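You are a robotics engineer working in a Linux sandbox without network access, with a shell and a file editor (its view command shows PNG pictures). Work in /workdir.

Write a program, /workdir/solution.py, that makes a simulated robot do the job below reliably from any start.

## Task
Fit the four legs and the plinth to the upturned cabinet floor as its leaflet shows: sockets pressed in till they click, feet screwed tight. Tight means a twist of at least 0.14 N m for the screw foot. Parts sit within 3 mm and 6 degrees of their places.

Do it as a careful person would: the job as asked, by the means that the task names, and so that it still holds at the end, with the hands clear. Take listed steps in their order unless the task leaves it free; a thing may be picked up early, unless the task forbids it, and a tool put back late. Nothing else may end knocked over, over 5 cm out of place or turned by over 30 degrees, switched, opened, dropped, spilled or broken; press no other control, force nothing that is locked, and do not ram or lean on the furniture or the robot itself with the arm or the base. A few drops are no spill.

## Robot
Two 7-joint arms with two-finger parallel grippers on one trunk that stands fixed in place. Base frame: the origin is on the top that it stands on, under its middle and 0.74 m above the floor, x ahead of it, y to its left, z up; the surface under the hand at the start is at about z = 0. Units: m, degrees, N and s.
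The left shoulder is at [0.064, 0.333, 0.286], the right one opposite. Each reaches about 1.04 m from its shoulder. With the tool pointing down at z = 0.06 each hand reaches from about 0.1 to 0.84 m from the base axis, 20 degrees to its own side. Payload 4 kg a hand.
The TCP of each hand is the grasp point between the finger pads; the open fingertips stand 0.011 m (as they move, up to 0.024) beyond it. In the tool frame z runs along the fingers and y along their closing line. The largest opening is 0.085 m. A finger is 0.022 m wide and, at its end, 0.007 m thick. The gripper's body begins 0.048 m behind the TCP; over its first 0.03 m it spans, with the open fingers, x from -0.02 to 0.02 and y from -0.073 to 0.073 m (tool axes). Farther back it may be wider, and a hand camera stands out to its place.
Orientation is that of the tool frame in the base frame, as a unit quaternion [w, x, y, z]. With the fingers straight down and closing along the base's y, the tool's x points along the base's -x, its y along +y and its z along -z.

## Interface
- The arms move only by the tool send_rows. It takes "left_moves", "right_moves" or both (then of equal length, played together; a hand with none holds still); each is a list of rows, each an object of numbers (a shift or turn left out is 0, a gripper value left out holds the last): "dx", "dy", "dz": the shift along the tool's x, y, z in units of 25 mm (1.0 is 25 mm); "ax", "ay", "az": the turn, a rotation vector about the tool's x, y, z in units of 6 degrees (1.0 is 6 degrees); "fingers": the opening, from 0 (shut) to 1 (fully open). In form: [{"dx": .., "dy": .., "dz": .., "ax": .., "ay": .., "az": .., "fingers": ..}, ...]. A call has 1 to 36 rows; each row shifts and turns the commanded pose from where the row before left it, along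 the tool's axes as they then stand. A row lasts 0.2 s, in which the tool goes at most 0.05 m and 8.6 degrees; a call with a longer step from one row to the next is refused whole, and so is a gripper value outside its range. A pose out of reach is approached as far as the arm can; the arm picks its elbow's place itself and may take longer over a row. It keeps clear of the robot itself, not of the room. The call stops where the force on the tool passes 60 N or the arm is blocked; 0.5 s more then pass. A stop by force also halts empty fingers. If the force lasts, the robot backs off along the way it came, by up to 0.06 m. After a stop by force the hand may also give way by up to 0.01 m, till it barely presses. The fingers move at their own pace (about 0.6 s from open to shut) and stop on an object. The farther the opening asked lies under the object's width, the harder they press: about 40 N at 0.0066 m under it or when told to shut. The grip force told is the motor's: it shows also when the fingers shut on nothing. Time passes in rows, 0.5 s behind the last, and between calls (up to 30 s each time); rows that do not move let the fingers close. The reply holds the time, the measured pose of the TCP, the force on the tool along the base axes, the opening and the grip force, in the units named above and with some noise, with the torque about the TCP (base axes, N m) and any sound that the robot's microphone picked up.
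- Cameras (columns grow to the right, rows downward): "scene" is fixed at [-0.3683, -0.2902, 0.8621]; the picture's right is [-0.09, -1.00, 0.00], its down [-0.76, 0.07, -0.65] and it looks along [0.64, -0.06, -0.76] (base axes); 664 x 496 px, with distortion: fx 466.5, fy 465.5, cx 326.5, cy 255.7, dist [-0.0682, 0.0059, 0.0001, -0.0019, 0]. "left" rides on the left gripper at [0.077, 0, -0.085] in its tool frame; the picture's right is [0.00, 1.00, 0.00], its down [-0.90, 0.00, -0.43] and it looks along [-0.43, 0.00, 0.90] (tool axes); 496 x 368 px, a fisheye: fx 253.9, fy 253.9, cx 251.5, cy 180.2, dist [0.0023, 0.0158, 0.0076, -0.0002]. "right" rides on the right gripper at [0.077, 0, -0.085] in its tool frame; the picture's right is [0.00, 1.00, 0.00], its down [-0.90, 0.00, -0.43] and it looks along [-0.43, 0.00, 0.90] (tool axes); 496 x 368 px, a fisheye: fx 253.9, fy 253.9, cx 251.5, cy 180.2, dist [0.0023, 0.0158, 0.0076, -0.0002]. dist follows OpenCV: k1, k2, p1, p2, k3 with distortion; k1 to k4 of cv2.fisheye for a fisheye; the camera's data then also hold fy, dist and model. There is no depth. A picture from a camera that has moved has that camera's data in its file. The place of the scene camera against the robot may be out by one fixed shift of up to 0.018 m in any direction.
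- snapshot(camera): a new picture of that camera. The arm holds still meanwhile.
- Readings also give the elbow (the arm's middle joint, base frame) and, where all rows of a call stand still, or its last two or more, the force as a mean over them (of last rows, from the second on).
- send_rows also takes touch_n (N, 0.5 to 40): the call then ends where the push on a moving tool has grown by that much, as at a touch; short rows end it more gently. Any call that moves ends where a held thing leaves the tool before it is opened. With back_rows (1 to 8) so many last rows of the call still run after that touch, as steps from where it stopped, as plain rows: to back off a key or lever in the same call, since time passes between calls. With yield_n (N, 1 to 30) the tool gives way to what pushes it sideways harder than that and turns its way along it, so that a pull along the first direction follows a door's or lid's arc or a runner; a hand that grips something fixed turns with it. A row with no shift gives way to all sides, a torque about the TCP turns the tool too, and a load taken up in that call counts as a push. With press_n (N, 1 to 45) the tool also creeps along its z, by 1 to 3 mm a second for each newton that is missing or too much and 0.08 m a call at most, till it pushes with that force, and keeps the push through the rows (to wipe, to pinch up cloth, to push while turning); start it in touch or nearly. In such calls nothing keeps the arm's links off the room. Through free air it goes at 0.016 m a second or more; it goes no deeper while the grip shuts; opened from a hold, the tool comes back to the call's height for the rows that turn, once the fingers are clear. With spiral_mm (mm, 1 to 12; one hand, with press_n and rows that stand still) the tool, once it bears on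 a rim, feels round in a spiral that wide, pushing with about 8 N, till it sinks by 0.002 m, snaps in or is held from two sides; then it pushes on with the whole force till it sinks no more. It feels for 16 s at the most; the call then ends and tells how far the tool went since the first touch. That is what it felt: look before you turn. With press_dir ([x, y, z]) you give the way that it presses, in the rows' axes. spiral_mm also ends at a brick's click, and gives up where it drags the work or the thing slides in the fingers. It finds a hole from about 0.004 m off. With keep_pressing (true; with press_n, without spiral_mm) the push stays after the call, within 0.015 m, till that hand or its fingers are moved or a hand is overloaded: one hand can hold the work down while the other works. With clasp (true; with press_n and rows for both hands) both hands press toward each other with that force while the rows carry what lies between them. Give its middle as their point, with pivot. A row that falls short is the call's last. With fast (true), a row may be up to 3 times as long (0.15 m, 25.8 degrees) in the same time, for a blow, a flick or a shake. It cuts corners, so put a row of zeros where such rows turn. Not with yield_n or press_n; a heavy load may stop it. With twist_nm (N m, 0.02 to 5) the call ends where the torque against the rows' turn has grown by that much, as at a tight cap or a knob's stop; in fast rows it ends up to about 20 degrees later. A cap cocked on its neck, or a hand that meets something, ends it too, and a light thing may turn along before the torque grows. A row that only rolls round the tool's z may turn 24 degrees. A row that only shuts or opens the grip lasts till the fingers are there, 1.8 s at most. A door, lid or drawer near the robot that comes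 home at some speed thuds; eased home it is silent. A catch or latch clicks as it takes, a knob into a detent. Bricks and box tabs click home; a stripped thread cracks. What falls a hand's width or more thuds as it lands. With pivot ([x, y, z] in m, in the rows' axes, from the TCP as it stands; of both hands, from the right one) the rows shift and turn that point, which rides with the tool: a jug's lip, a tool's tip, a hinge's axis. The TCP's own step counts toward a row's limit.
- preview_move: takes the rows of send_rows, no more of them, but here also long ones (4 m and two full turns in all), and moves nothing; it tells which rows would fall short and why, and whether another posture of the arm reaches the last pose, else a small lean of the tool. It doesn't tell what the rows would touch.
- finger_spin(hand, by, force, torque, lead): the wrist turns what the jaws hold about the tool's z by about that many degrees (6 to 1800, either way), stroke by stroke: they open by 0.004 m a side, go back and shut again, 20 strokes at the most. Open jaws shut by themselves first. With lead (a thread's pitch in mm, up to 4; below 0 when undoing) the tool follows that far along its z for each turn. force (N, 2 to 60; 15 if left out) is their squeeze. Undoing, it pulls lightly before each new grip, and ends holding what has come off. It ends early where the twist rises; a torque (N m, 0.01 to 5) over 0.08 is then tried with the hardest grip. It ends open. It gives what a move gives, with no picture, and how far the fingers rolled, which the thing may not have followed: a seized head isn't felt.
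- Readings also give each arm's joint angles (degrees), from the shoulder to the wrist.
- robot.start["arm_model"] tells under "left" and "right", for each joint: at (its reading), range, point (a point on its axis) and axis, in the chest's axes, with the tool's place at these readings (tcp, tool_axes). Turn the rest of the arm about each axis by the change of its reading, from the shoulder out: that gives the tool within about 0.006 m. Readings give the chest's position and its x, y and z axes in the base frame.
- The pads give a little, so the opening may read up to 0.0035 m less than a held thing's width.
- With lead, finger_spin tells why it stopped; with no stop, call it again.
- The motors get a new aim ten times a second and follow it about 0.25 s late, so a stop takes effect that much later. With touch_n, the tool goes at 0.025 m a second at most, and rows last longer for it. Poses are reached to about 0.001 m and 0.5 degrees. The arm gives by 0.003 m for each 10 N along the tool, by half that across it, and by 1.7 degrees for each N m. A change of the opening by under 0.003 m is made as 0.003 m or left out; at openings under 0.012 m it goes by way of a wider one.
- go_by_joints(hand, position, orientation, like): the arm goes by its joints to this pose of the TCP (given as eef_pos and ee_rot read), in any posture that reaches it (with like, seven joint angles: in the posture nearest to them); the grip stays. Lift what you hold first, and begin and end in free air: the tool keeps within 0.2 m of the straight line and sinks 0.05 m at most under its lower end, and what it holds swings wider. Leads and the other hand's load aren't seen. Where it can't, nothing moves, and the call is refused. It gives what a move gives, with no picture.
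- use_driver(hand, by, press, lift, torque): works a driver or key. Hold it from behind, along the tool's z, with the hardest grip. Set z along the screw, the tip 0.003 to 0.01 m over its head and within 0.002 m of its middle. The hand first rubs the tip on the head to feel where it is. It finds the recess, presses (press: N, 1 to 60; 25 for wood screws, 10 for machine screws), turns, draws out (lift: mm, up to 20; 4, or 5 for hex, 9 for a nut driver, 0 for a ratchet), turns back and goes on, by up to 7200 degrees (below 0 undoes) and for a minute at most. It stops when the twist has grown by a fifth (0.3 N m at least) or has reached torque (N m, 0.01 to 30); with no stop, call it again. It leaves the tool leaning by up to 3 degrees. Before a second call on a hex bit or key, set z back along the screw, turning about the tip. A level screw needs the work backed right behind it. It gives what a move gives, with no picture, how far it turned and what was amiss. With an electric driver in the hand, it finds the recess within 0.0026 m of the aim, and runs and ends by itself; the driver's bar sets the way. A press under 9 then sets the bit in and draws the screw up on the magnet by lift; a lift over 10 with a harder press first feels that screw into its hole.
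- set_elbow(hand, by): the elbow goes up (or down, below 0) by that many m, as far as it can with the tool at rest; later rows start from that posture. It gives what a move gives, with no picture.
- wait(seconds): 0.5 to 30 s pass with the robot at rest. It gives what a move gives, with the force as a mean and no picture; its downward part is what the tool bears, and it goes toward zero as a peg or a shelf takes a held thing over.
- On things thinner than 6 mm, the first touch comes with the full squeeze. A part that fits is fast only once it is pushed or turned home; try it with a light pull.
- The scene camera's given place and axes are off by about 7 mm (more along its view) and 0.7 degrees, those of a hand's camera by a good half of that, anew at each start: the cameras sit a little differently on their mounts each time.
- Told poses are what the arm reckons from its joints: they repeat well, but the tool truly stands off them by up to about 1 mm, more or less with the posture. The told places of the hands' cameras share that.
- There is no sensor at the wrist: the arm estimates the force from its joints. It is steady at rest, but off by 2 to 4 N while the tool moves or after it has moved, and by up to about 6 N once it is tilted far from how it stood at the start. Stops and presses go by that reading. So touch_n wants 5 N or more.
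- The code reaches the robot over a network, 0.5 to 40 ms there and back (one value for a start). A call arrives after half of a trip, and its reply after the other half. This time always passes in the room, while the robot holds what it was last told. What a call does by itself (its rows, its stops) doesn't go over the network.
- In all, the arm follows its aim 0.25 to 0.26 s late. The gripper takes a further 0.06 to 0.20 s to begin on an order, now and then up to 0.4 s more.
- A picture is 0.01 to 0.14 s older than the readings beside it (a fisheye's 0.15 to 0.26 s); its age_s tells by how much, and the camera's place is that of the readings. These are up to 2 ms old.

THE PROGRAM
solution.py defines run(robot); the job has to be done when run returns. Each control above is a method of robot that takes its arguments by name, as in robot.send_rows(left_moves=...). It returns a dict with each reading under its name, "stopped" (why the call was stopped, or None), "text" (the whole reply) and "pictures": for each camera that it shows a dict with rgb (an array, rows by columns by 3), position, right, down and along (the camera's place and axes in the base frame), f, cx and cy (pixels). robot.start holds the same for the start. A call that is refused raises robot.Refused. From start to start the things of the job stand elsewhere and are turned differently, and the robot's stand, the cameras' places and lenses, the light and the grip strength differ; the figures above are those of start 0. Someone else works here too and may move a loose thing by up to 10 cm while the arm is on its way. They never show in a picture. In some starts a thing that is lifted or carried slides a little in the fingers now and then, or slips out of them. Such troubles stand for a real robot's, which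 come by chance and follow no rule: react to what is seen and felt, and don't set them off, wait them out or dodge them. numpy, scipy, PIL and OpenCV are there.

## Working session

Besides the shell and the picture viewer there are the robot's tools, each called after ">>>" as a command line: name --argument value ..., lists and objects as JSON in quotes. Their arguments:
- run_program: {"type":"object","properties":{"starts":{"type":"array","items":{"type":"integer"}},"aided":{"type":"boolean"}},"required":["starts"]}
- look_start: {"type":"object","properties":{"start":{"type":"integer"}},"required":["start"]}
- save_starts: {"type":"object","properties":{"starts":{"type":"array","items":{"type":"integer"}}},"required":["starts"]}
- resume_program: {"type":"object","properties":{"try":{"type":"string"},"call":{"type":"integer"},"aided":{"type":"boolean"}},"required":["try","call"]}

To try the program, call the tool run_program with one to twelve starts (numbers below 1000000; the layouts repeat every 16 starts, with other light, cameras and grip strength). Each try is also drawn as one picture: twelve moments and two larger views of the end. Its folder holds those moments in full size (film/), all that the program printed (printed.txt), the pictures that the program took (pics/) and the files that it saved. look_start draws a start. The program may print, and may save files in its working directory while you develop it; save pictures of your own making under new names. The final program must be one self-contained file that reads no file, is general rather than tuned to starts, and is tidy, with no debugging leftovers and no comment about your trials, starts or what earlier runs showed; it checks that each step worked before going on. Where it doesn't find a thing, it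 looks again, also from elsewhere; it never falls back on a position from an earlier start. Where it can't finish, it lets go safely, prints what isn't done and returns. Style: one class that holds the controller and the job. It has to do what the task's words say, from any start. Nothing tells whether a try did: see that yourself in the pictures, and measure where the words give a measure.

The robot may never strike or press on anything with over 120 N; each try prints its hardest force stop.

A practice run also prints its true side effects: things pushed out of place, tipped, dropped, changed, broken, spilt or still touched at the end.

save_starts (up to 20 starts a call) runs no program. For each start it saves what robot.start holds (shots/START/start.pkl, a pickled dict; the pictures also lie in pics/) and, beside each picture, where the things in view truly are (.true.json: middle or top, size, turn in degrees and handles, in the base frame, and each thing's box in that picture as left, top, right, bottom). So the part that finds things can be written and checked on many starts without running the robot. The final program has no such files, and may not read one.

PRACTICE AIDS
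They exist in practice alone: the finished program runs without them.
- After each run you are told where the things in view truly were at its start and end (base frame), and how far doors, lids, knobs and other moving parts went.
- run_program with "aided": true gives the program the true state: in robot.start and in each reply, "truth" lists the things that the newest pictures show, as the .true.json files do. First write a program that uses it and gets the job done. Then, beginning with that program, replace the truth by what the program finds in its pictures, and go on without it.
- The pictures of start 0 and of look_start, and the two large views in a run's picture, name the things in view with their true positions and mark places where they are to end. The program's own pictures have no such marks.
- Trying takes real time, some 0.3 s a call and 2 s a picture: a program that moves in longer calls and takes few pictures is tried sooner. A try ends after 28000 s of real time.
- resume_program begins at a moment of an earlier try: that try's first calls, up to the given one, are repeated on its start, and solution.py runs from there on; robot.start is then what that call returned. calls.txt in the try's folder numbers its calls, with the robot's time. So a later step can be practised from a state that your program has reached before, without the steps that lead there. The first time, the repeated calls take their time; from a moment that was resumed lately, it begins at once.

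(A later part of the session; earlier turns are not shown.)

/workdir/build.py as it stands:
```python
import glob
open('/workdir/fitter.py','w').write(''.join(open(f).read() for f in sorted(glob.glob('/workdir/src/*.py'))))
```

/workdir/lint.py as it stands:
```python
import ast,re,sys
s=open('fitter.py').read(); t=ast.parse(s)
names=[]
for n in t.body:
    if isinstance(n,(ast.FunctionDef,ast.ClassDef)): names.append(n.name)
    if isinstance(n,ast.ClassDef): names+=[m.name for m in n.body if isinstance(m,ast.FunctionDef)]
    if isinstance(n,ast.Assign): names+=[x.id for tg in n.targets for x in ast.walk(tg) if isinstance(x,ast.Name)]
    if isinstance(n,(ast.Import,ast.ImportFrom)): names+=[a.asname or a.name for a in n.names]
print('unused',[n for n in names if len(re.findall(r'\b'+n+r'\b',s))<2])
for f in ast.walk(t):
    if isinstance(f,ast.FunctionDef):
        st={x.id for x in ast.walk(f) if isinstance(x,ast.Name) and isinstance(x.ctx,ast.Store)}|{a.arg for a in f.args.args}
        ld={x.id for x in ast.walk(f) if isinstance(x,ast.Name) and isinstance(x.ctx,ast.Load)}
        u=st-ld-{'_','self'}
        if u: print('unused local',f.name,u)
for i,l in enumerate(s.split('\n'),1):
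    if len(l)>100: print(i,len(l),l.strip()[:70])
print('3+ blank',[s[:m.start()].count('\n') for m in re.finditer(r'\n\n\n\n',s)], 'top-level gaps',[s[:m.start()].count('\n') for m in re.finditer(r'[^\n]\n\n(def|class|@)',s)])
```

```bash
cd /workdir; python3 build.py && cp fitter.py solution.py && python3 lint.py; grep -n "open(\|pickle\|truth\|import os\|print(" solution.py; wc -l solution.py
```

```text
unused ['__init__']
3+ blank [] top-level gaps []
1315:                    print(f"Taking another way, as {refusal}")
2073:                print(f"Trying again, as {setback}")
2102:            print(f"Giving up, as {setback}")
2104:            print(f"Giving up after a fault: {fault!r}")
2107:            print(f"Not done: {count} x {kind}")
2111 solution.py
```

>>> run_program --starts '[300,301,302,303,304,305,306,307,308,309,310,311]' --aided false

```text
start 300: the program ran to its end; ended at 1467 s after 670 calls; force stops 0; side effects: none; picture: runs/024_start300/film.png
truly, at the start (base frame, m): leg tube middle [0.305, -0.081, 0.052], turned -56.0 degrees; leg tube middle [0.522, -0.764, 0.043], turned -44.0 degrees; leg tube middle [0.098, -0.131, 0.052], turned -99.0 degrees; leg tube middle [0.77, -0.748, 0.016], turned 60.0 degrees; plinth board middle [0.552, -0.245, 0.047], turned -45.0 degrees; leg socket middle [0.011, -0.196, 0.019], turned 44.0 degrees; leg socket middle [0.435, -0.619, 0.019], turned -137.0 degrees; leg socket middle [0.19, -0.361, 0.019], turned -156.0 degrees; leg socket middle [0.555, -0.691, 0.019], turned -45.0 degrees; screw foot middle [0.279, -0.163, 0.033], turned -149.0 degrees; screw foot middle [0.587, -0.523, 0.035], turned -45.0 degrees; screw foot middle [0.226, -0.034, 0.033], turned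 86.0 degrees; screw foot middle [0.658, -0.633, 0.033], turned -20.0 degrees; leg leaflet middle [0.643, -0.121, 0.133], turned -45.0 degrees; cabinet floor panel middle [0.417, -0.346, 0.018], turned -45.0 degrees; leg kit board middle [0.449, -0.315, 0.018], turned -45.0 degrees
truly, at the end (base frame, m): leg tube middle [0.481, -0.473, 0.078], turned -47.0 degrees; leg tube middle [0.29, -0.283, 0.078], turned -47.0 degrees; leg tube middle [0.371, -0.201, 0.078], turned -137.0 degrees; leg tube middle [0.563, -0.392, 0.078], turned 43.0 degrees; plinth board middle [0.374, -0.389, 0.065], turned -45.0 degrees; leg socket middle [0.563, -0.392, 0.036], turned -45.0 degrees; leg socket middle [0.29, -0.283, 0.036], turned 135.0 degrees; leg socket middle [0.371, -0.201, 0.036], turned -45.0 degrees; leg socket middle [0.481, -0.473, 0.036], turned -45.0 degrees; screw foot middle [0.481, -0.473, 0.12], turned 137.0 degrees; screw foot middle [0.29, -0.283, 0.12], turned -9.0 degrees; screw foot middle [0.371, -0.201, 0.12], turned 58.0 degrees; screw foot middle [0.563, -0.392, 0.12], turned -34.0 degrees; cabinet floor panel middle [0.417, -0.346, 0.018], turned -45.0 degrees; leg kit board middle [0.449, -0.315, 0.018], turned -45.0 degrees

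start 301: the program ran to its end; ended at 1408 s after 644 calls; force stops 0; side effects: none; picture: runs/024_start301/film.png
truly, at the start (base frame, m): leg tube middle [0.213, -0.141, 0.052], turned -157.0 degrees; leg tube middle [0.703, -0.802, 0.016], turned 35.0 degrees; leg tube middle [0.182, -0.072, 0.052], turned -152.0 degrees; leg tube middle [0.567, -0.81, 0.043], turned -146.0 degrees; plinth board middle [0.535, -0.229, 0.047], turned -45.0 degrees; leg socket middle [0.05, -0.204, 0.019], turned 141.0 degrees; leg socket middle [0.423, -0.606, 0.019], turned 74.0 degrees; leg socket middle [0.255, -0.035, 0.028], turned 53.0 degrees; leg socket middle [0.609, -0.662, 0.03], turned 21.0 degrees; screw foot middle [0.314, -0.113, 0.033], turned -4.0 degrees; screw foot middle [0.587, -0.523, 0.035], turned -45.0 degrees; screw foot middle [0.152, -0.009, 0.033], turned 122.0 degrees; screw foot middle [0.648, -0.585, 0.035], turned -45.0 degrees; leg leaflet middle [0.649, -0.124, 0.133], turned -44.0 degrees; leg kit board middle [0.449, -0.315, 0.018], turned -45.0 degrees; cabinet floor panel middle [0.417, -0.347, 0.018], turned -45.0 degrees
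truly, at the end (base frame, m): leg tube middle [0.482, -0.474, 0.078], turned 133.0 degrees; leg tube middle [0.563, -0.393, 0.078], turned -46.0 degrees; leg tube middle [0.372, -0.202, 0.078], turned 133.0 degrees; leg tube middle [0.29, -0.283, 0.078], turned -137.0 degrees; plinth board middle [0.375, -0.39, 0.065], turned -45.0 degrees; leg socket middle [0.563, -0.392, 0.036], turned 135.0 degrees; leg socket middle [0.482, -0.474, 0.036], turned 135.0 degrees; leg socket middle [0.29, -0.283, 0.036], turned 135.0 degrees; leg socket middle [0.372, -0.202, 0.036], turned 135.0 degrees; screw foot middle [0.482, -0.474, 0.12], turned -79.0 degrees; screw foot middle [0.29, -0.283, 0.12], turned -45.0 degrees; screw foot middle [0.563, -0.393, 0.12], turned 31.0 degrees; screw foot middle [0.372, -0.202, 0.12], turned -49.0 degrees; cabinet floor panel middle [0.418, -0.347, 0.018], turned -45.0 degrees; leg kit board middle [0.449, -0.315, 0.018], turned -45.0 degrees

start 302: the program ran to its end; ended at 1321 s after 607 calls; force stops 0; side effects: none; picture: runs/024_start302/film.png
truly, at the start (base frame, m): leg tube middle [0.189, -0.279, 0.052], turned 44.0 degrees; leg tube middle [0.538, -0.749, 0.043], turned 133.0 degrees; leg tube middle [0.139, -0.459, 0.043], turned 22.0 degrees; leg tube middle [0.676, -0.605, 0.052], turned -134.0 degrees; plinth board middle [0.535, -0.229, 0.047], turned -45.0 degrees; leg socket middle [0.098, -0.243, 0.019], turned -132.0 degrees; leg socket middle [0.364, -0.554, 0.019], turned 178.0 degrees; leg socket middle [0.011, -0.18, 0.019], turned -148.0 degrees; leg socket middle [0.625, -0.631, 0.028], turned 139.0 degrees; screw foot middle [0.316, -0.097, 0.033], turned 69.0 degrees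; screw foot middle [0.587, -0.523, 0.035], turned -45.0 degrees; screw foot middle [0.175, -0.192, 0.033], turned -16.0 degrees; screw foot middle [0.668, -0.764, 0.018], turned 74.0 degrees; leg leaflet middle [0.643, -0.121, 0.133], turned -45.0 degrees; cabinet floor panel middle [0.417, -0.347, 0.018], turned -45.0 degrees; leg kit board middle [0.449, -0.315, 0.018], turned -45.0 degrees
truly, at the end (base frame, m): leg tube middle [0.48, -0.474, 0.078], turned 43.0 degrees; leg tube middle [0.29, -0.283, 0.078], turned -137.0 degrees; leg tube middle [0.562, -0.393, 0.078], turned 43.0 degrees; leg tube middle [0.372, -0.201, 0.078], turned -137.0 degrees; plinth board middle [0.374, -0.389, 0.065], turned -45.0 degrees; leg socket middle [0.562, -0.393, 0.036], turned 135.0 degrees; leg socket middle [0.29, -0.283, 0.036], turned 135.0 degrees; leg socket middle [0.372, -0.201, 0.036], turned 135.0 degrees; leg socket middle [0.48, -0.474, 0.036], turned 135.0 degrees; screw foot middle [0.48, -0.474, 0.12], turned -43.0 degrees; screw foot middle [0.29, -0.283, 0.12], turned -7.0 degrees; screw foot middle [0.372, -0.201, 0.12], turned -18.0 degrees; screw foot middle [0.562, -0.393, 0.12], turned 67.0 degrees; cabinet floor panel middle [0.417, -0.347, 0.018], turned -45.0 degrees; leg kit board middle [0.449, -0.315, 0.018], turned -45.0 degrees

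start 303: the program ran to its end; ended at 1549 s after 717 calls; force stops 0; side effects: none; picture: runs/024_start303/film.png
truly, at the start (base frame, m): leg tube middle [0.283, -0.132, 0.052], turned -68.0 degrees; leg tube middle [0.517, -0.743, 0.043], turned -84.0 degrees; leg tube middle [-0.072, -0.231, 0.043], turned 29.0 degrees; leg tube middle [0.778, -0.733, 0.016], turned 46.0 degrees; plinth board middle [0.535, -0.228, 0.047], turned -45.0 degrees; leg socket middle [0.276, -0.028, 0.028], turned 11.0 degrees; leg socket middle [0.401, -0.573, 0.019], turned 90.0 degrees; leg socket middle [0.128, -0.116, 0.028], turned -74.0 degrees; leg socket middle [0.59, -0.643, 0.03], turned -45.0 degrees; screw foot middle [0.127, -0.256, 0.021], turned -111.0 degrees; screw foot middle [0.601, -0.781, 0.024], turned -72.0 degrees; screw foot middle [0.04, -0.23, 0.024], turned -57.0 degrees; screw foot middle [0.648, -0.585, 0.035], turned -45.0 degrees; leg leaflet middle [0.643, -0.121, 0.133], turned -45.0 degrees; cabinet floor panel middle [0.417, -0.346, 0.018], turned -45.0 degrees; leg kit board middle [0.449, -0.315, 0.018], turned -45.0 degrees
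truly, at the end (base frame, m): leg tube middle [0.482, -0.474, 0.078], turned -137.0 degrees; leg tube middle [0.291, -0.283, 0.078], turned -47.0 degrees; leg tube middle [0.372, -0.202, 0.078], turned -47.0 degrees; leg tube middle [0.563, -0.393, 0.078], turned 133.0 degrees; plinth board middle [0.375, -0.39, 0.065], turned -45.0 degrees; leg socket middle [0.291, -0.283, 0.036], turned -45.0 degrees; leg socket middle [0.482, -0.474, 0.036], turned 135.0 degrees; leg socket middle [0.563, -0.393, 0.036], turned -45.0 degrees; leg socket middle [0.372, -0.201, 0.036], turned -45.0 degrees; screw foot middle [0.563, -0.393, 0.12], turned -23.0 degrees; screw foot middle [0.372, -0.202, 0.12], turned -11.0 degrees; screw foot middle [0.482, -0.474, 0.12], turned 156.0 degrees; screw foot middle [0.291, -0.283, 0.12], turned -7.0 degrees; cabinet floor panel middle [0.418, -0.346, 0.018], turned -45.0 degrees; leg kit board middle [0.449, -0.315, 0.018], turned -45.0 degrees
Trying again, as the tube is not between the fingers
Trying again, as a move was stopped: stopped (right hand): the held thing left the tool; the commanded pose is now the measured one

start 304: the program ran to its end; ended at 1368 s after 639 calls; force stops 0; side effects: none; picture: runs/024_start304/film.png
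truly, at the start (base frame, m): leg tube middle [0.087, 0.048, 0.043], turned -23.0 degrees; leg tube middle [0.649, -0.699, 0.052], turned -45.0 degrees; leg tube middle [0.207, -0.192, 0.052], turned -145.0 degrees; leg tube middle [0.549, -0.72, 0.043], turned 134.0 degrees; plinth board middle [0.535, -0.229, 0.047], turned -45.0 degrees; leg socket middle [-0.028, -0.146, 0.019], turned 53.0 degrees; leg socket middle [0.455, -0.644, 0.019], turned -70.0 degrees; leg socket middle [0.109, -0.116, 0.031], turned -85.0 degrees; leg socket middle [0.614, -0.757, 0.019], turned -161.0 degrees; screw foot middle [0.14, -0.267, 0.024], turned 50.0 degrees; screw foot middle [0.587, -0.523, 0.035], turned -45.0 degrees; screw foot middle [0.298, -0.064, 0.033], turned -125.0 degrees; screw foot middle [0.674, -0.622, 0.031], turned 157.0 degrees; leg leaflet middle [0.643, -0.121, 0.133], turned -45.0 degrees; cabinet floor panel middle [0.417, -0.347, 0.018], turned -45.0 degrees; leg kit board middle [0.449, -0.315, 0.018], turned -45.0 degrees
truly, at the end (base frame, m): leg tube middle [0.563, -0.392, 0.078], turned -47.0 degrees; leg tube middle [0.372, -0.202, 0.078], turned -47.0 degrees; leg tube middle [0.482, -0.474, 0.078], turned -137.0 degrees; leg tube middle [0.29, -0.283, 0.078], turned 133.0 degrees; plinth board middle [0.375, -0.39, 0.065], turned -45.0 degrees; leg socket middle [0.563, -0.392, 0.036], turned -45.0 degrees; leg socket middle [0.481, -0.474, 0.036], turned -45.0 degrees; leg socket middle [0.29, -0.283, 0.036], turned 135.0 degrees; leg socket middle [0.372, -0.202, 0.036], turned -45.0 degrees; screw foot middle [0.372, -0.202, 0.12], turned 66.0 degrees; screw foot middle [0.482, -0.474, 0.12], turned -37.0 degrees; screw foot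 middle [0.29, -0.283, 0.12], turned -129.0 degrees; screw foot middle [0.563, -0.392, 0.12], turned 98.0 degrees; cabinet floor panel middle [0.418, -0.346, 0.018], turned -45.0 degrees; leg kit board middle [0.449, -0.315, 0.018], turned -45.0 degrees
Trying again, as the socket is not where it was

start 305: the program ran to its end; ended at 1300 s after 600 calls; force stops 0; side effects: none; picture: runs/024_start305/film.png
truly, at the start (base frame, m): leg tube middle [0.263, -0.057, 0.052], turned 134.0 degrees; leg tube middle [0.667, -0.732, 0.052], turned -86.0 degrees; leg tube middle [0.116, 0.057, 0.043], turned -11.0 degrees; leg tube middle [0.702, -0.646, 0.052], turned -45.0 degrees; plinth board middle [0.535, -0.229, 0.047], turned -45.0 degrees; leg socket middle [0.072, -0.124, 0.032], turned 128.0 degrees; leg socket middle [0.516, -0.706, 0.019], turned 66.0 degrees; leg socket middle [0.195, 0.011, 0.028], turned -143.0 degrees; leg socket middle [0.582, -0.772, 0.019], turned -37.0 degrees; screw foot middle [0.045, -0.214, 0.024], turned -98.0 degrees; screw foot middle [0.587, -0.523, 0.035], turned -45.0 degrees; screw foot middle [0.175, -0.354, 0.024], turned -44.0 degrees; screw foot middle [0.648, -0.585, 0.035], turned -45.0 degrees; leg leaflet middle [0.643, -0.121, 0.133], turned -45.0 degrees; cabinet floor panel middle [0.417, -0.347, 0.018], turned -45.0 degrees; leg kit board middle [0.449, -0.315, 0.018], turned -45.0 degrees
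truly, at the end (base frame, m): leg tube middle [0.481, -0.474, 0.078], turned 133.0 degrees; leg tube middle [0.372, -0.201, 0.078], turned -46.0 degrees; leg tube middle [0.562, -0.392, 0.078], turned -137.0 degrees; leg tube middle [0.29, -0.283, 0.078], turned -137.0 degrees; plinth board middle [0.375, -0.39, 0.065], turned -45.0 degrees; leg socket middle [0.29, -0.283, 0.036], turned 135.0 degrees; leg socket middle [0.372, -0.202, 0.036], turned -45.0 degrees; leg socket middle [0.481, -0.474, 0.036], turned 135.0 degrees; leg socket middle [0.562, -0.392, 0.036], turned -45.0 degrees; screw foot middle [0.562, -0.392, 0.12], turned -99.0 degrees; screw foot middle [0.29, -0.283, 0.12], turned -19.0 degrees; screw foot middle [0.372, -0.201, 0.12], turned -57.0 degrees; screw foot middle [0.481, -0.474, 0.12], turned -2.0 degrees; cabinet floor panel middle [0.417, -0.346, 0.018], turned -45.0 degrees; leg kit board middle [0.449, -0.315, 0.018], turned -45.0 degrees

start 306: the program ran to its end; ended at 1291 s after 595 calls; force stops 0; side effects: none; picture: runs/024_start306/film.png
truly, at the start (base frame, m): leg tube middle [0.167, -0.021, 0.052], turned -32.0 degrees; leg tube middle [0.687, -0.712, 0.052], turned 138.0 degrees; leg tube middle [0.22, -0.118, 0.052], turned 118.0 degrees; leg tube middle [0.578, -0.808, 0.043], turned -34.0 degrees; plinth board middle [0.535, -0.229, 0.047], turned -45.0 degrees; leg socket middle [0.262, -0.034, 0.028], turned 71.0 degrees; leg socket middle [0.433, -0.602, 0.019], turned -173.0 degrees; leg socket middle [0.02, -0.21, 0.019], turned 26.0 degrees; leg socket middle [0.556, -0.709, 0.019], turned 7.0 degrees; screw foot middle [0.141, -0.267, 0.024], turned -6.0 degrees;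 screw foot middle [0.587, -0.523, 0.035], turned -45.0 degrees; screw foot middle [0.285, -0.15, 0.027], turned -163.0 degrees; screw foot middle [0.684, -0.61, 0.033], turned 13.0 degrees; cabinet floor panel middle [0.417, -0.347, 0.018], turned -45.0 degrees; leg kit board middle [0.449, -0.315, 0.018], turned -45.0 degrees; leg leaflet middle [0.643, -0.121, 0.133], turned -45.0 degrees
truly, at the end (base frame, m): leg tube middle [0.482, -0.474, 0.078], turned -137.0 degrees; leg tube middle [0.563, -0.392, 0.078], turned 133.0 degrees; leg tube middle [0.291, -0.283, 0.078], turned 43.0 degrees; leg tube middle [0.372, -0.202, 0.078], turned -47.0 degrees; plinth board middle [0.375, -0.39, 0.065], turned -45.0 degrees; leg socket middle [0.291, -0.283, 0.036], turned 135.0 degrees; leg socket middle [0.481, -0.474, 0.036], turned -45.0 degrees; leg socket middle [0.563, -0.392, 0.036], turned 135.0 degrees; leg socket middle [0.372, -0.202, 0.036], turned 135.0 degrees; screw foot middle [0.563, -0.392, 0.12], turned 11.0 degrees; screw foot middle [0.291, -0.283, 0.12], turned -24.0 degrees; screw foot middle [0.372, -0.202, 0.12], turned -132.0 degrees; screw foot middle [0.482, -0.474, 0.12], turned 11.0 degrees; cabinet floor panel middle [0.418, -0.346, 0.018], turned -45.0 degrees; leg kit board middle [0.449, -0.315, 0.018], turned -45.0 degrees

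start 307: the program ran to its end; ended at 1350 s after 636 calls; force stops 0; side effects: none; picture: runs/024_start307/film.png
truly, at the start (base frame, m): leg tube middle [0.198, -0.4, 0.043], turned -124.0 degrees; leg tube middle [0.591, -0.786, 0.043], turned 100.0 degrees; leg tube middle [0.259, -0.125, 0.052], turned 90.0 degrees; leg tube middle [0.702, -0.646, 0.052], turned -45.0 degrees; plinth board middle [0.535, -0.229, 0.047], turned -45.0 degrees; leg socket middle [0.272, -0.019, 0.028], turned -37.0 degrees; leg socket middle [0.427, -0.618, 0.019], turned 102.0 degrees; leg socket middle [0.135, -0.243, 0.024], turned -107.0 degrees; leg socket middle [0.59, -0.643, 0.03], turned -45.0 degrees; screw foot middle [0.035, -0.209, 0.024], turned 158.0 degrees; screw foot middle [0.587, -0.523, 0.035], turned -45.0 degrees; screw foot middle [0.333, -0.081, 0.033], turned -146.0 degrees; screw foot middle [0.648, -0.585, 0.035], turned -45.0 degrees; leg leaflet middle [0.643, -0.121, 0.133], turned -45.0 degrees; cabinet floor panel middle [0.417, -0.347, 0.018], turned -45.0 degrees; leg kit board middle [0.449, -0.315, 0.018], turned -45.0 degrees
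truly, at the end (base frame, m): leg tube middle [0.29, -0.283, 0.078], turned -137.0 degrees; leg tube middle [0.372, -0.202, 0.078], turned -137.0 degrees; leg tube middle [0.481, -0.474, 0.078], turned 43.0 degrees; leg tube middle [0.563, -0.392, 0.078], turned 43.0 degrees; plinth board middle [0.375, -0.39, 0.065], turned -45.0 degrees; leg socket middle [0.29, -0.283, 0.036], turned -45.0 degrees; leg socket middle [0.481, -0.474, 0.036], turned 135.0 degrees; leg socket middle [0.563, -0.392, 0.036], turned -45.0 degrees; leg socket middle [0.371, -0.202, 0.036], turned -45.0 degrees; screw foot middle [0.563, -0.392, 0.12], turned 172.0 degrees; screw foot middle [0.29, -0.283, 0.12], turned -12.0 degrees; screw foot middle [0.481, -0.474, 0.12], turned 124.0 degrees; screw foot middle [0.372, -0.202, 0.12], turned -35.0 degrees; cabinet floor panel middle [0.417, -0.347, 0.018], turned -45.0 degrees; leg kit board middle [0.449, -0.315, 0.018], turned -45.0 degrees
Trying again, as the socket is not where it was

start 308: the program ran to its end; ended at 1283 s after 596 calls; force stops 0; side effects: none; picture: runs/024_start308/film.png
truly, at the start (base frame, m): leg tube middle [0.173, -0.377, 0.043], turned -95.0 degrees; leg tube middle [0.662, -0.661, 0.052], turned -165.0 degrees; leg tube middle [0.3, -0.091, 0.052], turned 77.0 degrees; leg tube middle [0.718, -0.7, 0.043], turned 44.0 degrees; plinth board middle [0.535, -0.229, 0.047], turned -45.0 degrees; leg socket middle [0.09, -0.233, 0.019], turned 134.0 degrees; leg socket middle [0.467, -0.634, 0.019], turned 58.0 degrees; leg socket middle [0.145, -0.021, 0.028], turned 147.0 degrees; leg socket middle [0.556, -0.689, 0.019], turned -57.0 degrees; screw foot middle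 [0.218, -0.208, 0.033], turned 21.0 degrees; screw foot middle [0.587, -0.523, 0.035], turned -45.0 degrees; screw foot middle [0.03, -0.161, 0.024], turned 81.0 degrees; screw foot middle [0.602, -0.772, 0.024], turned -76.0 degrees; leg leaflet middle [0.643, -0.121, 0.133], turned -45.0 degrees; cabinet floor panel middle [0.417, -0.347, 0.018], turned -45.0 degrees; leg kit board middle [0.449, -0.315, 0.018], turned -45.0 degrees
truly, at the end (base frame, m): leg tube middle [0.563, -0.392, 0.078], turned -47.0 degrees; leg tube middle [0.29, -0.282, 0.078], turned -47.0 degrees; leg tube middle [0.482, -0.474, 0.078], turned -47.0 degrees; leg tube middle [0.372, -0.201, 0.078], turned 43.0 degrees; plinth board middle [0.375, -0.389, 0.065], turned -45.0 degrees; leg socket middle [0.563, -0.392, 0.036], turned 135.0 degrees; leg socket middle [0.482, -0.474, 0.036], turned 135.0 degrees; leg socket middle [0.29, -0.282, 0.036], turned 135.0 degrees; leg socket middle [0.372, -0.201, 0.036], turned -45.0 degrees; screw foot middle [0.371, -0.2, 0.12], turned 7.0 degrees; screw foot middle [0.29, -0.282, 0.12], turned -12.0 degrees; screw foot middle [0.563, -0.392, 0.12], turned 83.0 degrees; screw foot middle [0.482, -0.474, 0.12], turned 0.0 degrees; cabinet floor panel middle [0.418, -0.346, 0.018], turned -45.0 degrees; leg kit board middle [0.449, -0.315, 0.018], turned -45.0 degrees

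start 309: the program ran to its end; ended at 1392 s after 650 calls; force stops 0; side effects: none; picture: runs/024_start309/film.png
truly, at the start (base frame, m): leg tube middle [0.043, -0.229, 0.043], turned 164.0 degrees; leg tube middle [0.77, -0.725, 0.016], turned 41.0 degrees; leg tube middle [0.354, -0.059, 0.052], turned -131.0 degrees; leg tube middle [0.572, -0.695, 0.043], turned 93.0 degrees; plinth board middle [0.564, -0.195, 0.047], turned 135.0 degrees; leg socket middle [0.156, -0.242, 0.019], turned 66.0 degrees; leg socket middle [0.406, -0.498, 0.019], turned 175.0 degrees; leg socket middle [0.156, -0.138, 0.03], turned -45.0 degrees; leg socket middle [0.629, -0.642, 0.028], turned -9.0 degrees; screw foot middle [0.218, -0.306, 0.024], turned -26.0 degrees; screw foot middle [0.655, -0.75, 0.024], turned -107.0 degrees; screw foot middle [0.25, -0.112, 0.033], turned -115.0 degrees; screw foot middle [0.66, -0.518, 0.033], turned -116.0 degrees; leg leaflet middle [0.678, -0.086, 0.133], turned -45.0 degrees; cabinet floor panel middle [0.452, -0.311, 0.018], turned -45.0 degrees; leg kit board middle [0.484, -0.279, 0.018], turned -45.0 degrees
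truly, at the end (base frame, m): leg tube middle [0.407, -0.166, 0.078], turned 43.0 degrees; leg tube middle [0.598, -0.358, 0.078], turned 43.0 degrees; leg tube middle [0.326, -0.247, 0.078], turned -137.0 degrees; leg tube middle [0.516, -0.439, 0.078], turned 134.0 degrees; plinth board middle [0.41, -0.354, 0.065], turned -45.0 degrees; leg socket middle [0.598, -0.358, 0.036], turned 135.0 degrees; leg socket middle [0.326, -0.247, 0.036], turned -45.0 degrees; leg socket middle [0.407, -0.166, 0.036], turned -45.0 degrees; leg socket middle [0.516, -0.439, 0.036], turned -45.0 degrees; screw foot middle [0.598, -0.358, 0.12], turned -61.0 degrees; screw foot middle [0.407, -0.166, 0.12], turned -50.0 degrees; screw foot middle [0.516, -0.439, 0.12], turned 80.0 degrees; screw foot middle [0.326, -0.247, 0.12], turned -116.0 degrees; cabinet floor panel middle [0.453, -0.311, 0.018], turned -45.0 degrees; leg kit board middle [0.485, -0.279, 0.018], turned -45.0 degrees
Trying again, as the socket is not where it was

start 310: the program ran to its end; ended at 1431 s after 664 calls; force stops 1, the hardest at 60 N; side effects: none; picture: runs/024_start310/film.png
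truly, at the start (base frame, m): leg tube middle [0.205, -0.188, 0.052], turned 145.0 degrees; leg tube middle [0.495, -0.774, 0.043], turned 143.0 degrees; leg tube middle [0.272, -0.071, 0.052], turned -41.0 degrees; leg tube middle [0.745, -0.741, 0.016], turned -130.0 degrees; plinth board middle [0.535, -0.229, 0.047], turned -45.0 degrees; leg socket middle [0.204, 0.003, 0.028], turned 176.0 degrees; leg socket middle [0.433, -0.59, 0.019], turned -104.0 degrees; leg socket middle [0.093, -0.198, 0.023], turned 96.0 degrees; leg socket middle [0.59, -0.643, 0.03], turned -45.0 degrees; screw foot middle [0.175, -0.368, 0.024], turned 77.0 degrees; screw foot middle [0.549, -0.701, 0.024], turned -148.0 degrees; screw foot middle [-0.021, -0.162, 0.024], turned 29.0 degrees; screw foot middle [0.648, -0.585, 0.035], turned -45.0 degrees; leg leaflet middle [0.643, -0.121, 0.133], turned -45.0 degrees; cabinet floor panel middle [0.417, -0.347, 0.018], turned -45.0 degrees; leg kit board middle [0.449, -0.315, 0.018], turned -45.0 degrees
truly, at the end (base frame, m): leg tube middle [0.48, -0.474, 0.078], turned 133.0 degrees; leg tube middle [0.29, -0.282, 0.078], turned 133.0 degrees; leg tube middle [0.372, -0.201, 0.078], turned -47.0 degrees; leg tube middle [0.562, -0.393, 0.078], turned 133.0 degrees; plinth board middle [0.374, -0.39, 0.065], turned -45.0 degrees; leg socket middle [0.29, -0.282, 0.036], turned -45.0 degrees; leg socket middle [0.48, -0.474, 0.036], turned -45.0 degrees; leg socket middle [0.562, -0.393, 0.036], turned 135.0 degrees; leg socket middle [0.372, -0.201, 0.036], turned 135.0 degrees; screw foot middle [0.562, -0.393, 0.12], turned -176.0 degrees; screw foot middle [0.29, -0.282, 0.12], turned -102.0 degrees; screw foot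 middle [0.372, -0.201, 0.12], turned -16.0 degrees; screw foot middle [0.48, -0.474, 0.12], turned -46.0 degrees; cabinet floor panel middle [0.417, -0.346, 0.018], turned -45.0 degrees; leg kit board middle [0.449, -0.315, 0.018], turned -45.0 degrees

start 311: the program ran to its end; ended at 1307 s after 593 calls; force stops 0; side effects: none; picture: runs/024_start311/film.png
truly, at the start (base frame, m): leg tube middle [0.189, -0.173, 0.052], turned -74.0 degrees; leg tube middle [0.575, -0.806, 0.043], turned 0.0 degrees; leg tube middle [0.212, -0.377, 0.043], turned -20.0 degrees; leg tube middle [0.702, -0.646, 0.052], turned -45.0 degrees; plinth board middle [0.535, -0.228, 0.047], turned -45.0 degrees; leg socket middle [0.137, -0.267, 0.019], turned 120.0 degrees; leg socket middle [0.515, -0.68, 0.019], turned 81.0 degrees; leg socket middle [0.199, -0.008, 0.028], turned -61.0 degrees; leg socket middle [0.59, -0.643, 0.03], turned -45.0 degrees; screw foot middle [0.327, -0.069, 0.033], turned -33.0 degrees; screw foot middle [0.587, -0.523, 0.035], turned -45.0 degrees; screw foot middle [0.144, -0.086, 0.031], turned 178.0 degrees; screw foot middle [0.648, -0.585, 0.035], turned -45.0 degrees; leg leaflet middle [0.643, -0.121, 0.133], turned -45.0 degrees; cabinet floor panel middle [0.417, -0.346, 0.018], turned -45.0 degrees; leg kit board middle [0.449, -0.315, 0.018], turned -45.0 degrees
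truly, at the end (base frame, m): leg tube middle [0.372, -0.201, 0.078], turned -136.0 degrees; leg tube middle [0.291, -0.282, 0.078], turned -47.0 degrees; leg tube middle [0.481, -0.473, 0.078], turned -47.0 degrees; leg tube middle [0.563, -0.392, 0.078], turned 43.0 degrees; plinth board middle [0.375, -0.389, 0.065], turned -45.0 degrees; leg socket middle [0.563, -0.392, 0.036], turned 135.0 degrees; leg socket middle [0.481, -0.473, 0.036], turned 135.0 degrees; leg socket middle [0.291, -0.282, 0.036], turned 135.0 degrees; leg socket middle [0.372, -0.201, 0.036], turned 135.0 degrees; screw foot middle [0.481, -0.473, 0.12], turned -138.0 degrees; screw foot middle [0.291, -0.282, 0.12], turned -7.0 degrees; screw foot middle [0.563, -0.392, 0.12], turned 34.0 degrees; screw foot middle [0.372, -0.201, 0.12], turned -35.0 degrees; cabinet floor panel middle [0.418, -0.346, 0.018], turned -45.0 degrees; leg kit board middle [0.449, -0.315, 0.018], turned -45.0 degrees
```

```bash
cd /workdir
cmp solution.py fitter.py && cmp solution.py runs/024_start310/solution.py && echo "same file as ran"
ls runs/024_start310 | head -20
for s in 300 301 302 303 304 305 306 307 308 309 310 311; do echo "$s spins $(grep -c finger_spin runs/024_start$s/calls.txt) | $(tr '\n' ';' < runs/024_start$s/printed.txt | cut -c1-170)"; done
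grep -n -i "stop\|force" runs/024_start310/calls.txt | head; head -3 runs/024_start310/calls.txt; ls runs/024_start310/film runs/024_start303/film
```

```text
same file as ran
calls.txt
film
film.png
pics
printed.txt
solution.py
300 spins 8 | 
301 spins 8 | 
302 spins 8 | 
303 spins 8 | Trying again, as the tube is not between the fingers;Trying again, as a move was stopped: stopped (right hand): the held thing left the tool; the commanded pose is now th
304 spins 8 | Trying again, as the socket is not where it was;
305 spins 8 | 
306 spins 8 | 
307 spins 8 | Trying again, as the socket is not where it was;
308 spins 8 | 
309 spins 8 | Trying again, as the socket is not where it was;
310 spins 8 | 
311 spins 8 | 
1 0.8 s send_rows
2 1.5 s send_rows
3 3.5 s go_by_joints
runs/024_start303/film:
00_0s.png
01_40s.png
02_80s.png
03_170s.png
04_237s.png
05_329s.png
06_453s.png
07_631s.png
08_878s.png
09_1101s.png
10_1356s.png
11_1549s.png

runs/024_start310/film:
00_0s.png
01_39s.png
02_79s.png
03_158s.png
04_223s.png
05_317s.png
06_435s.png
07_602s.png
08_829s.png
09_1046s.png
10_1243s.png
11_1431s.png
```

View /workdir/runs/024_start310/film.png

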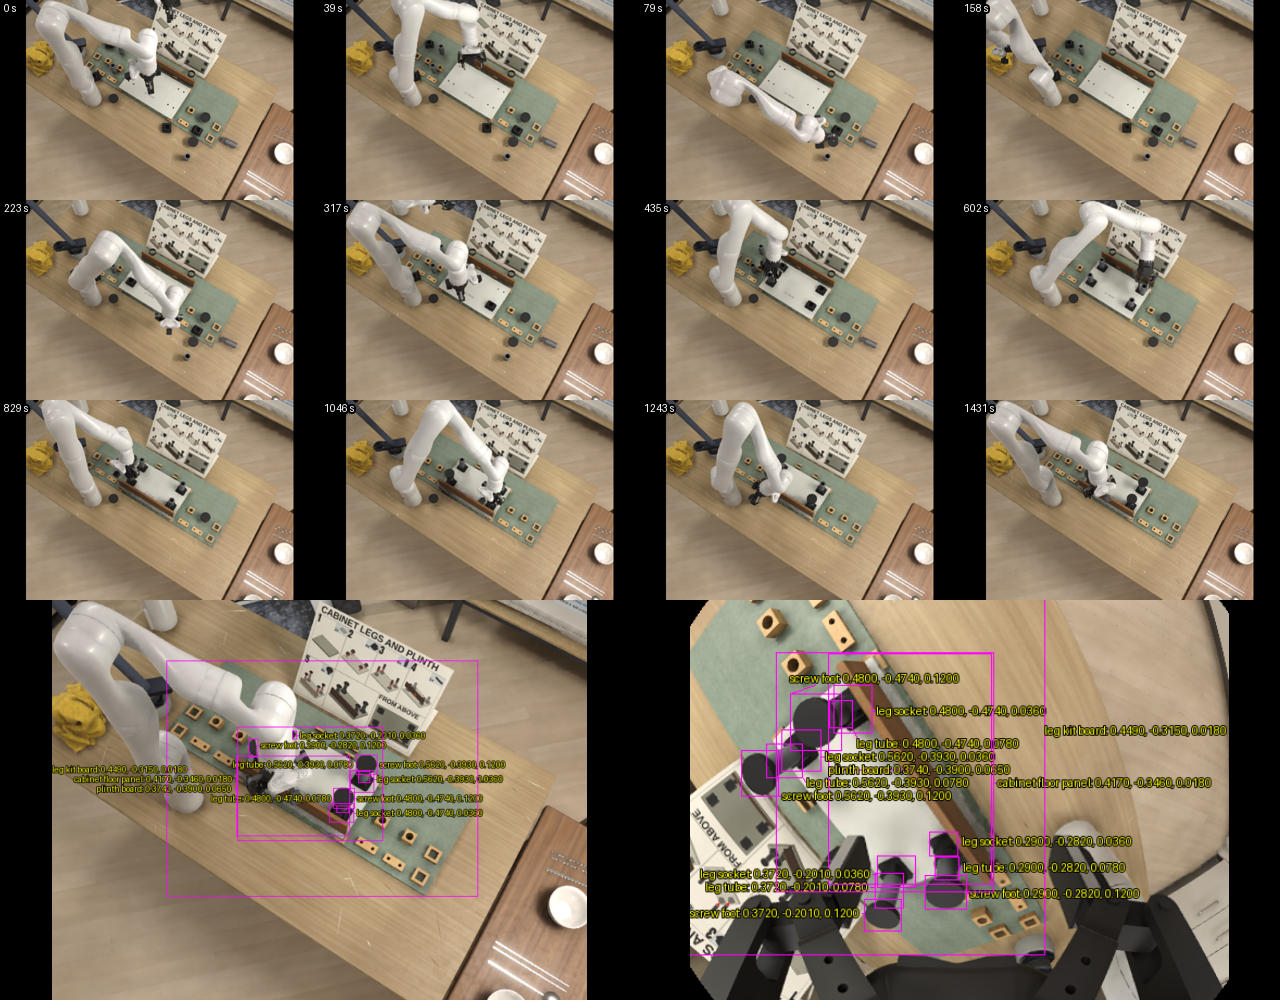

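View /workdir/runs/024_start303/film.png

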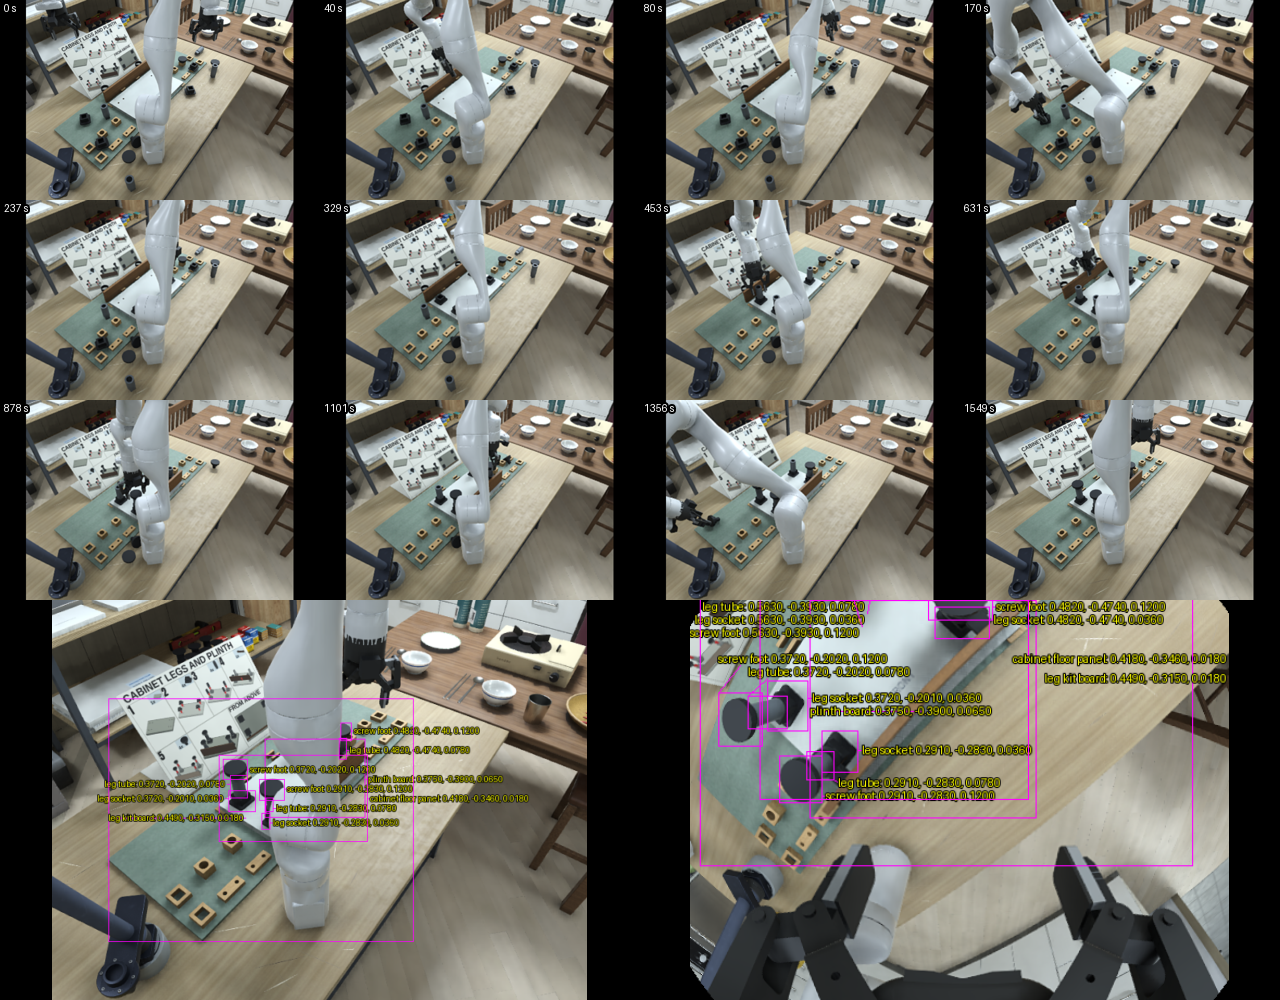

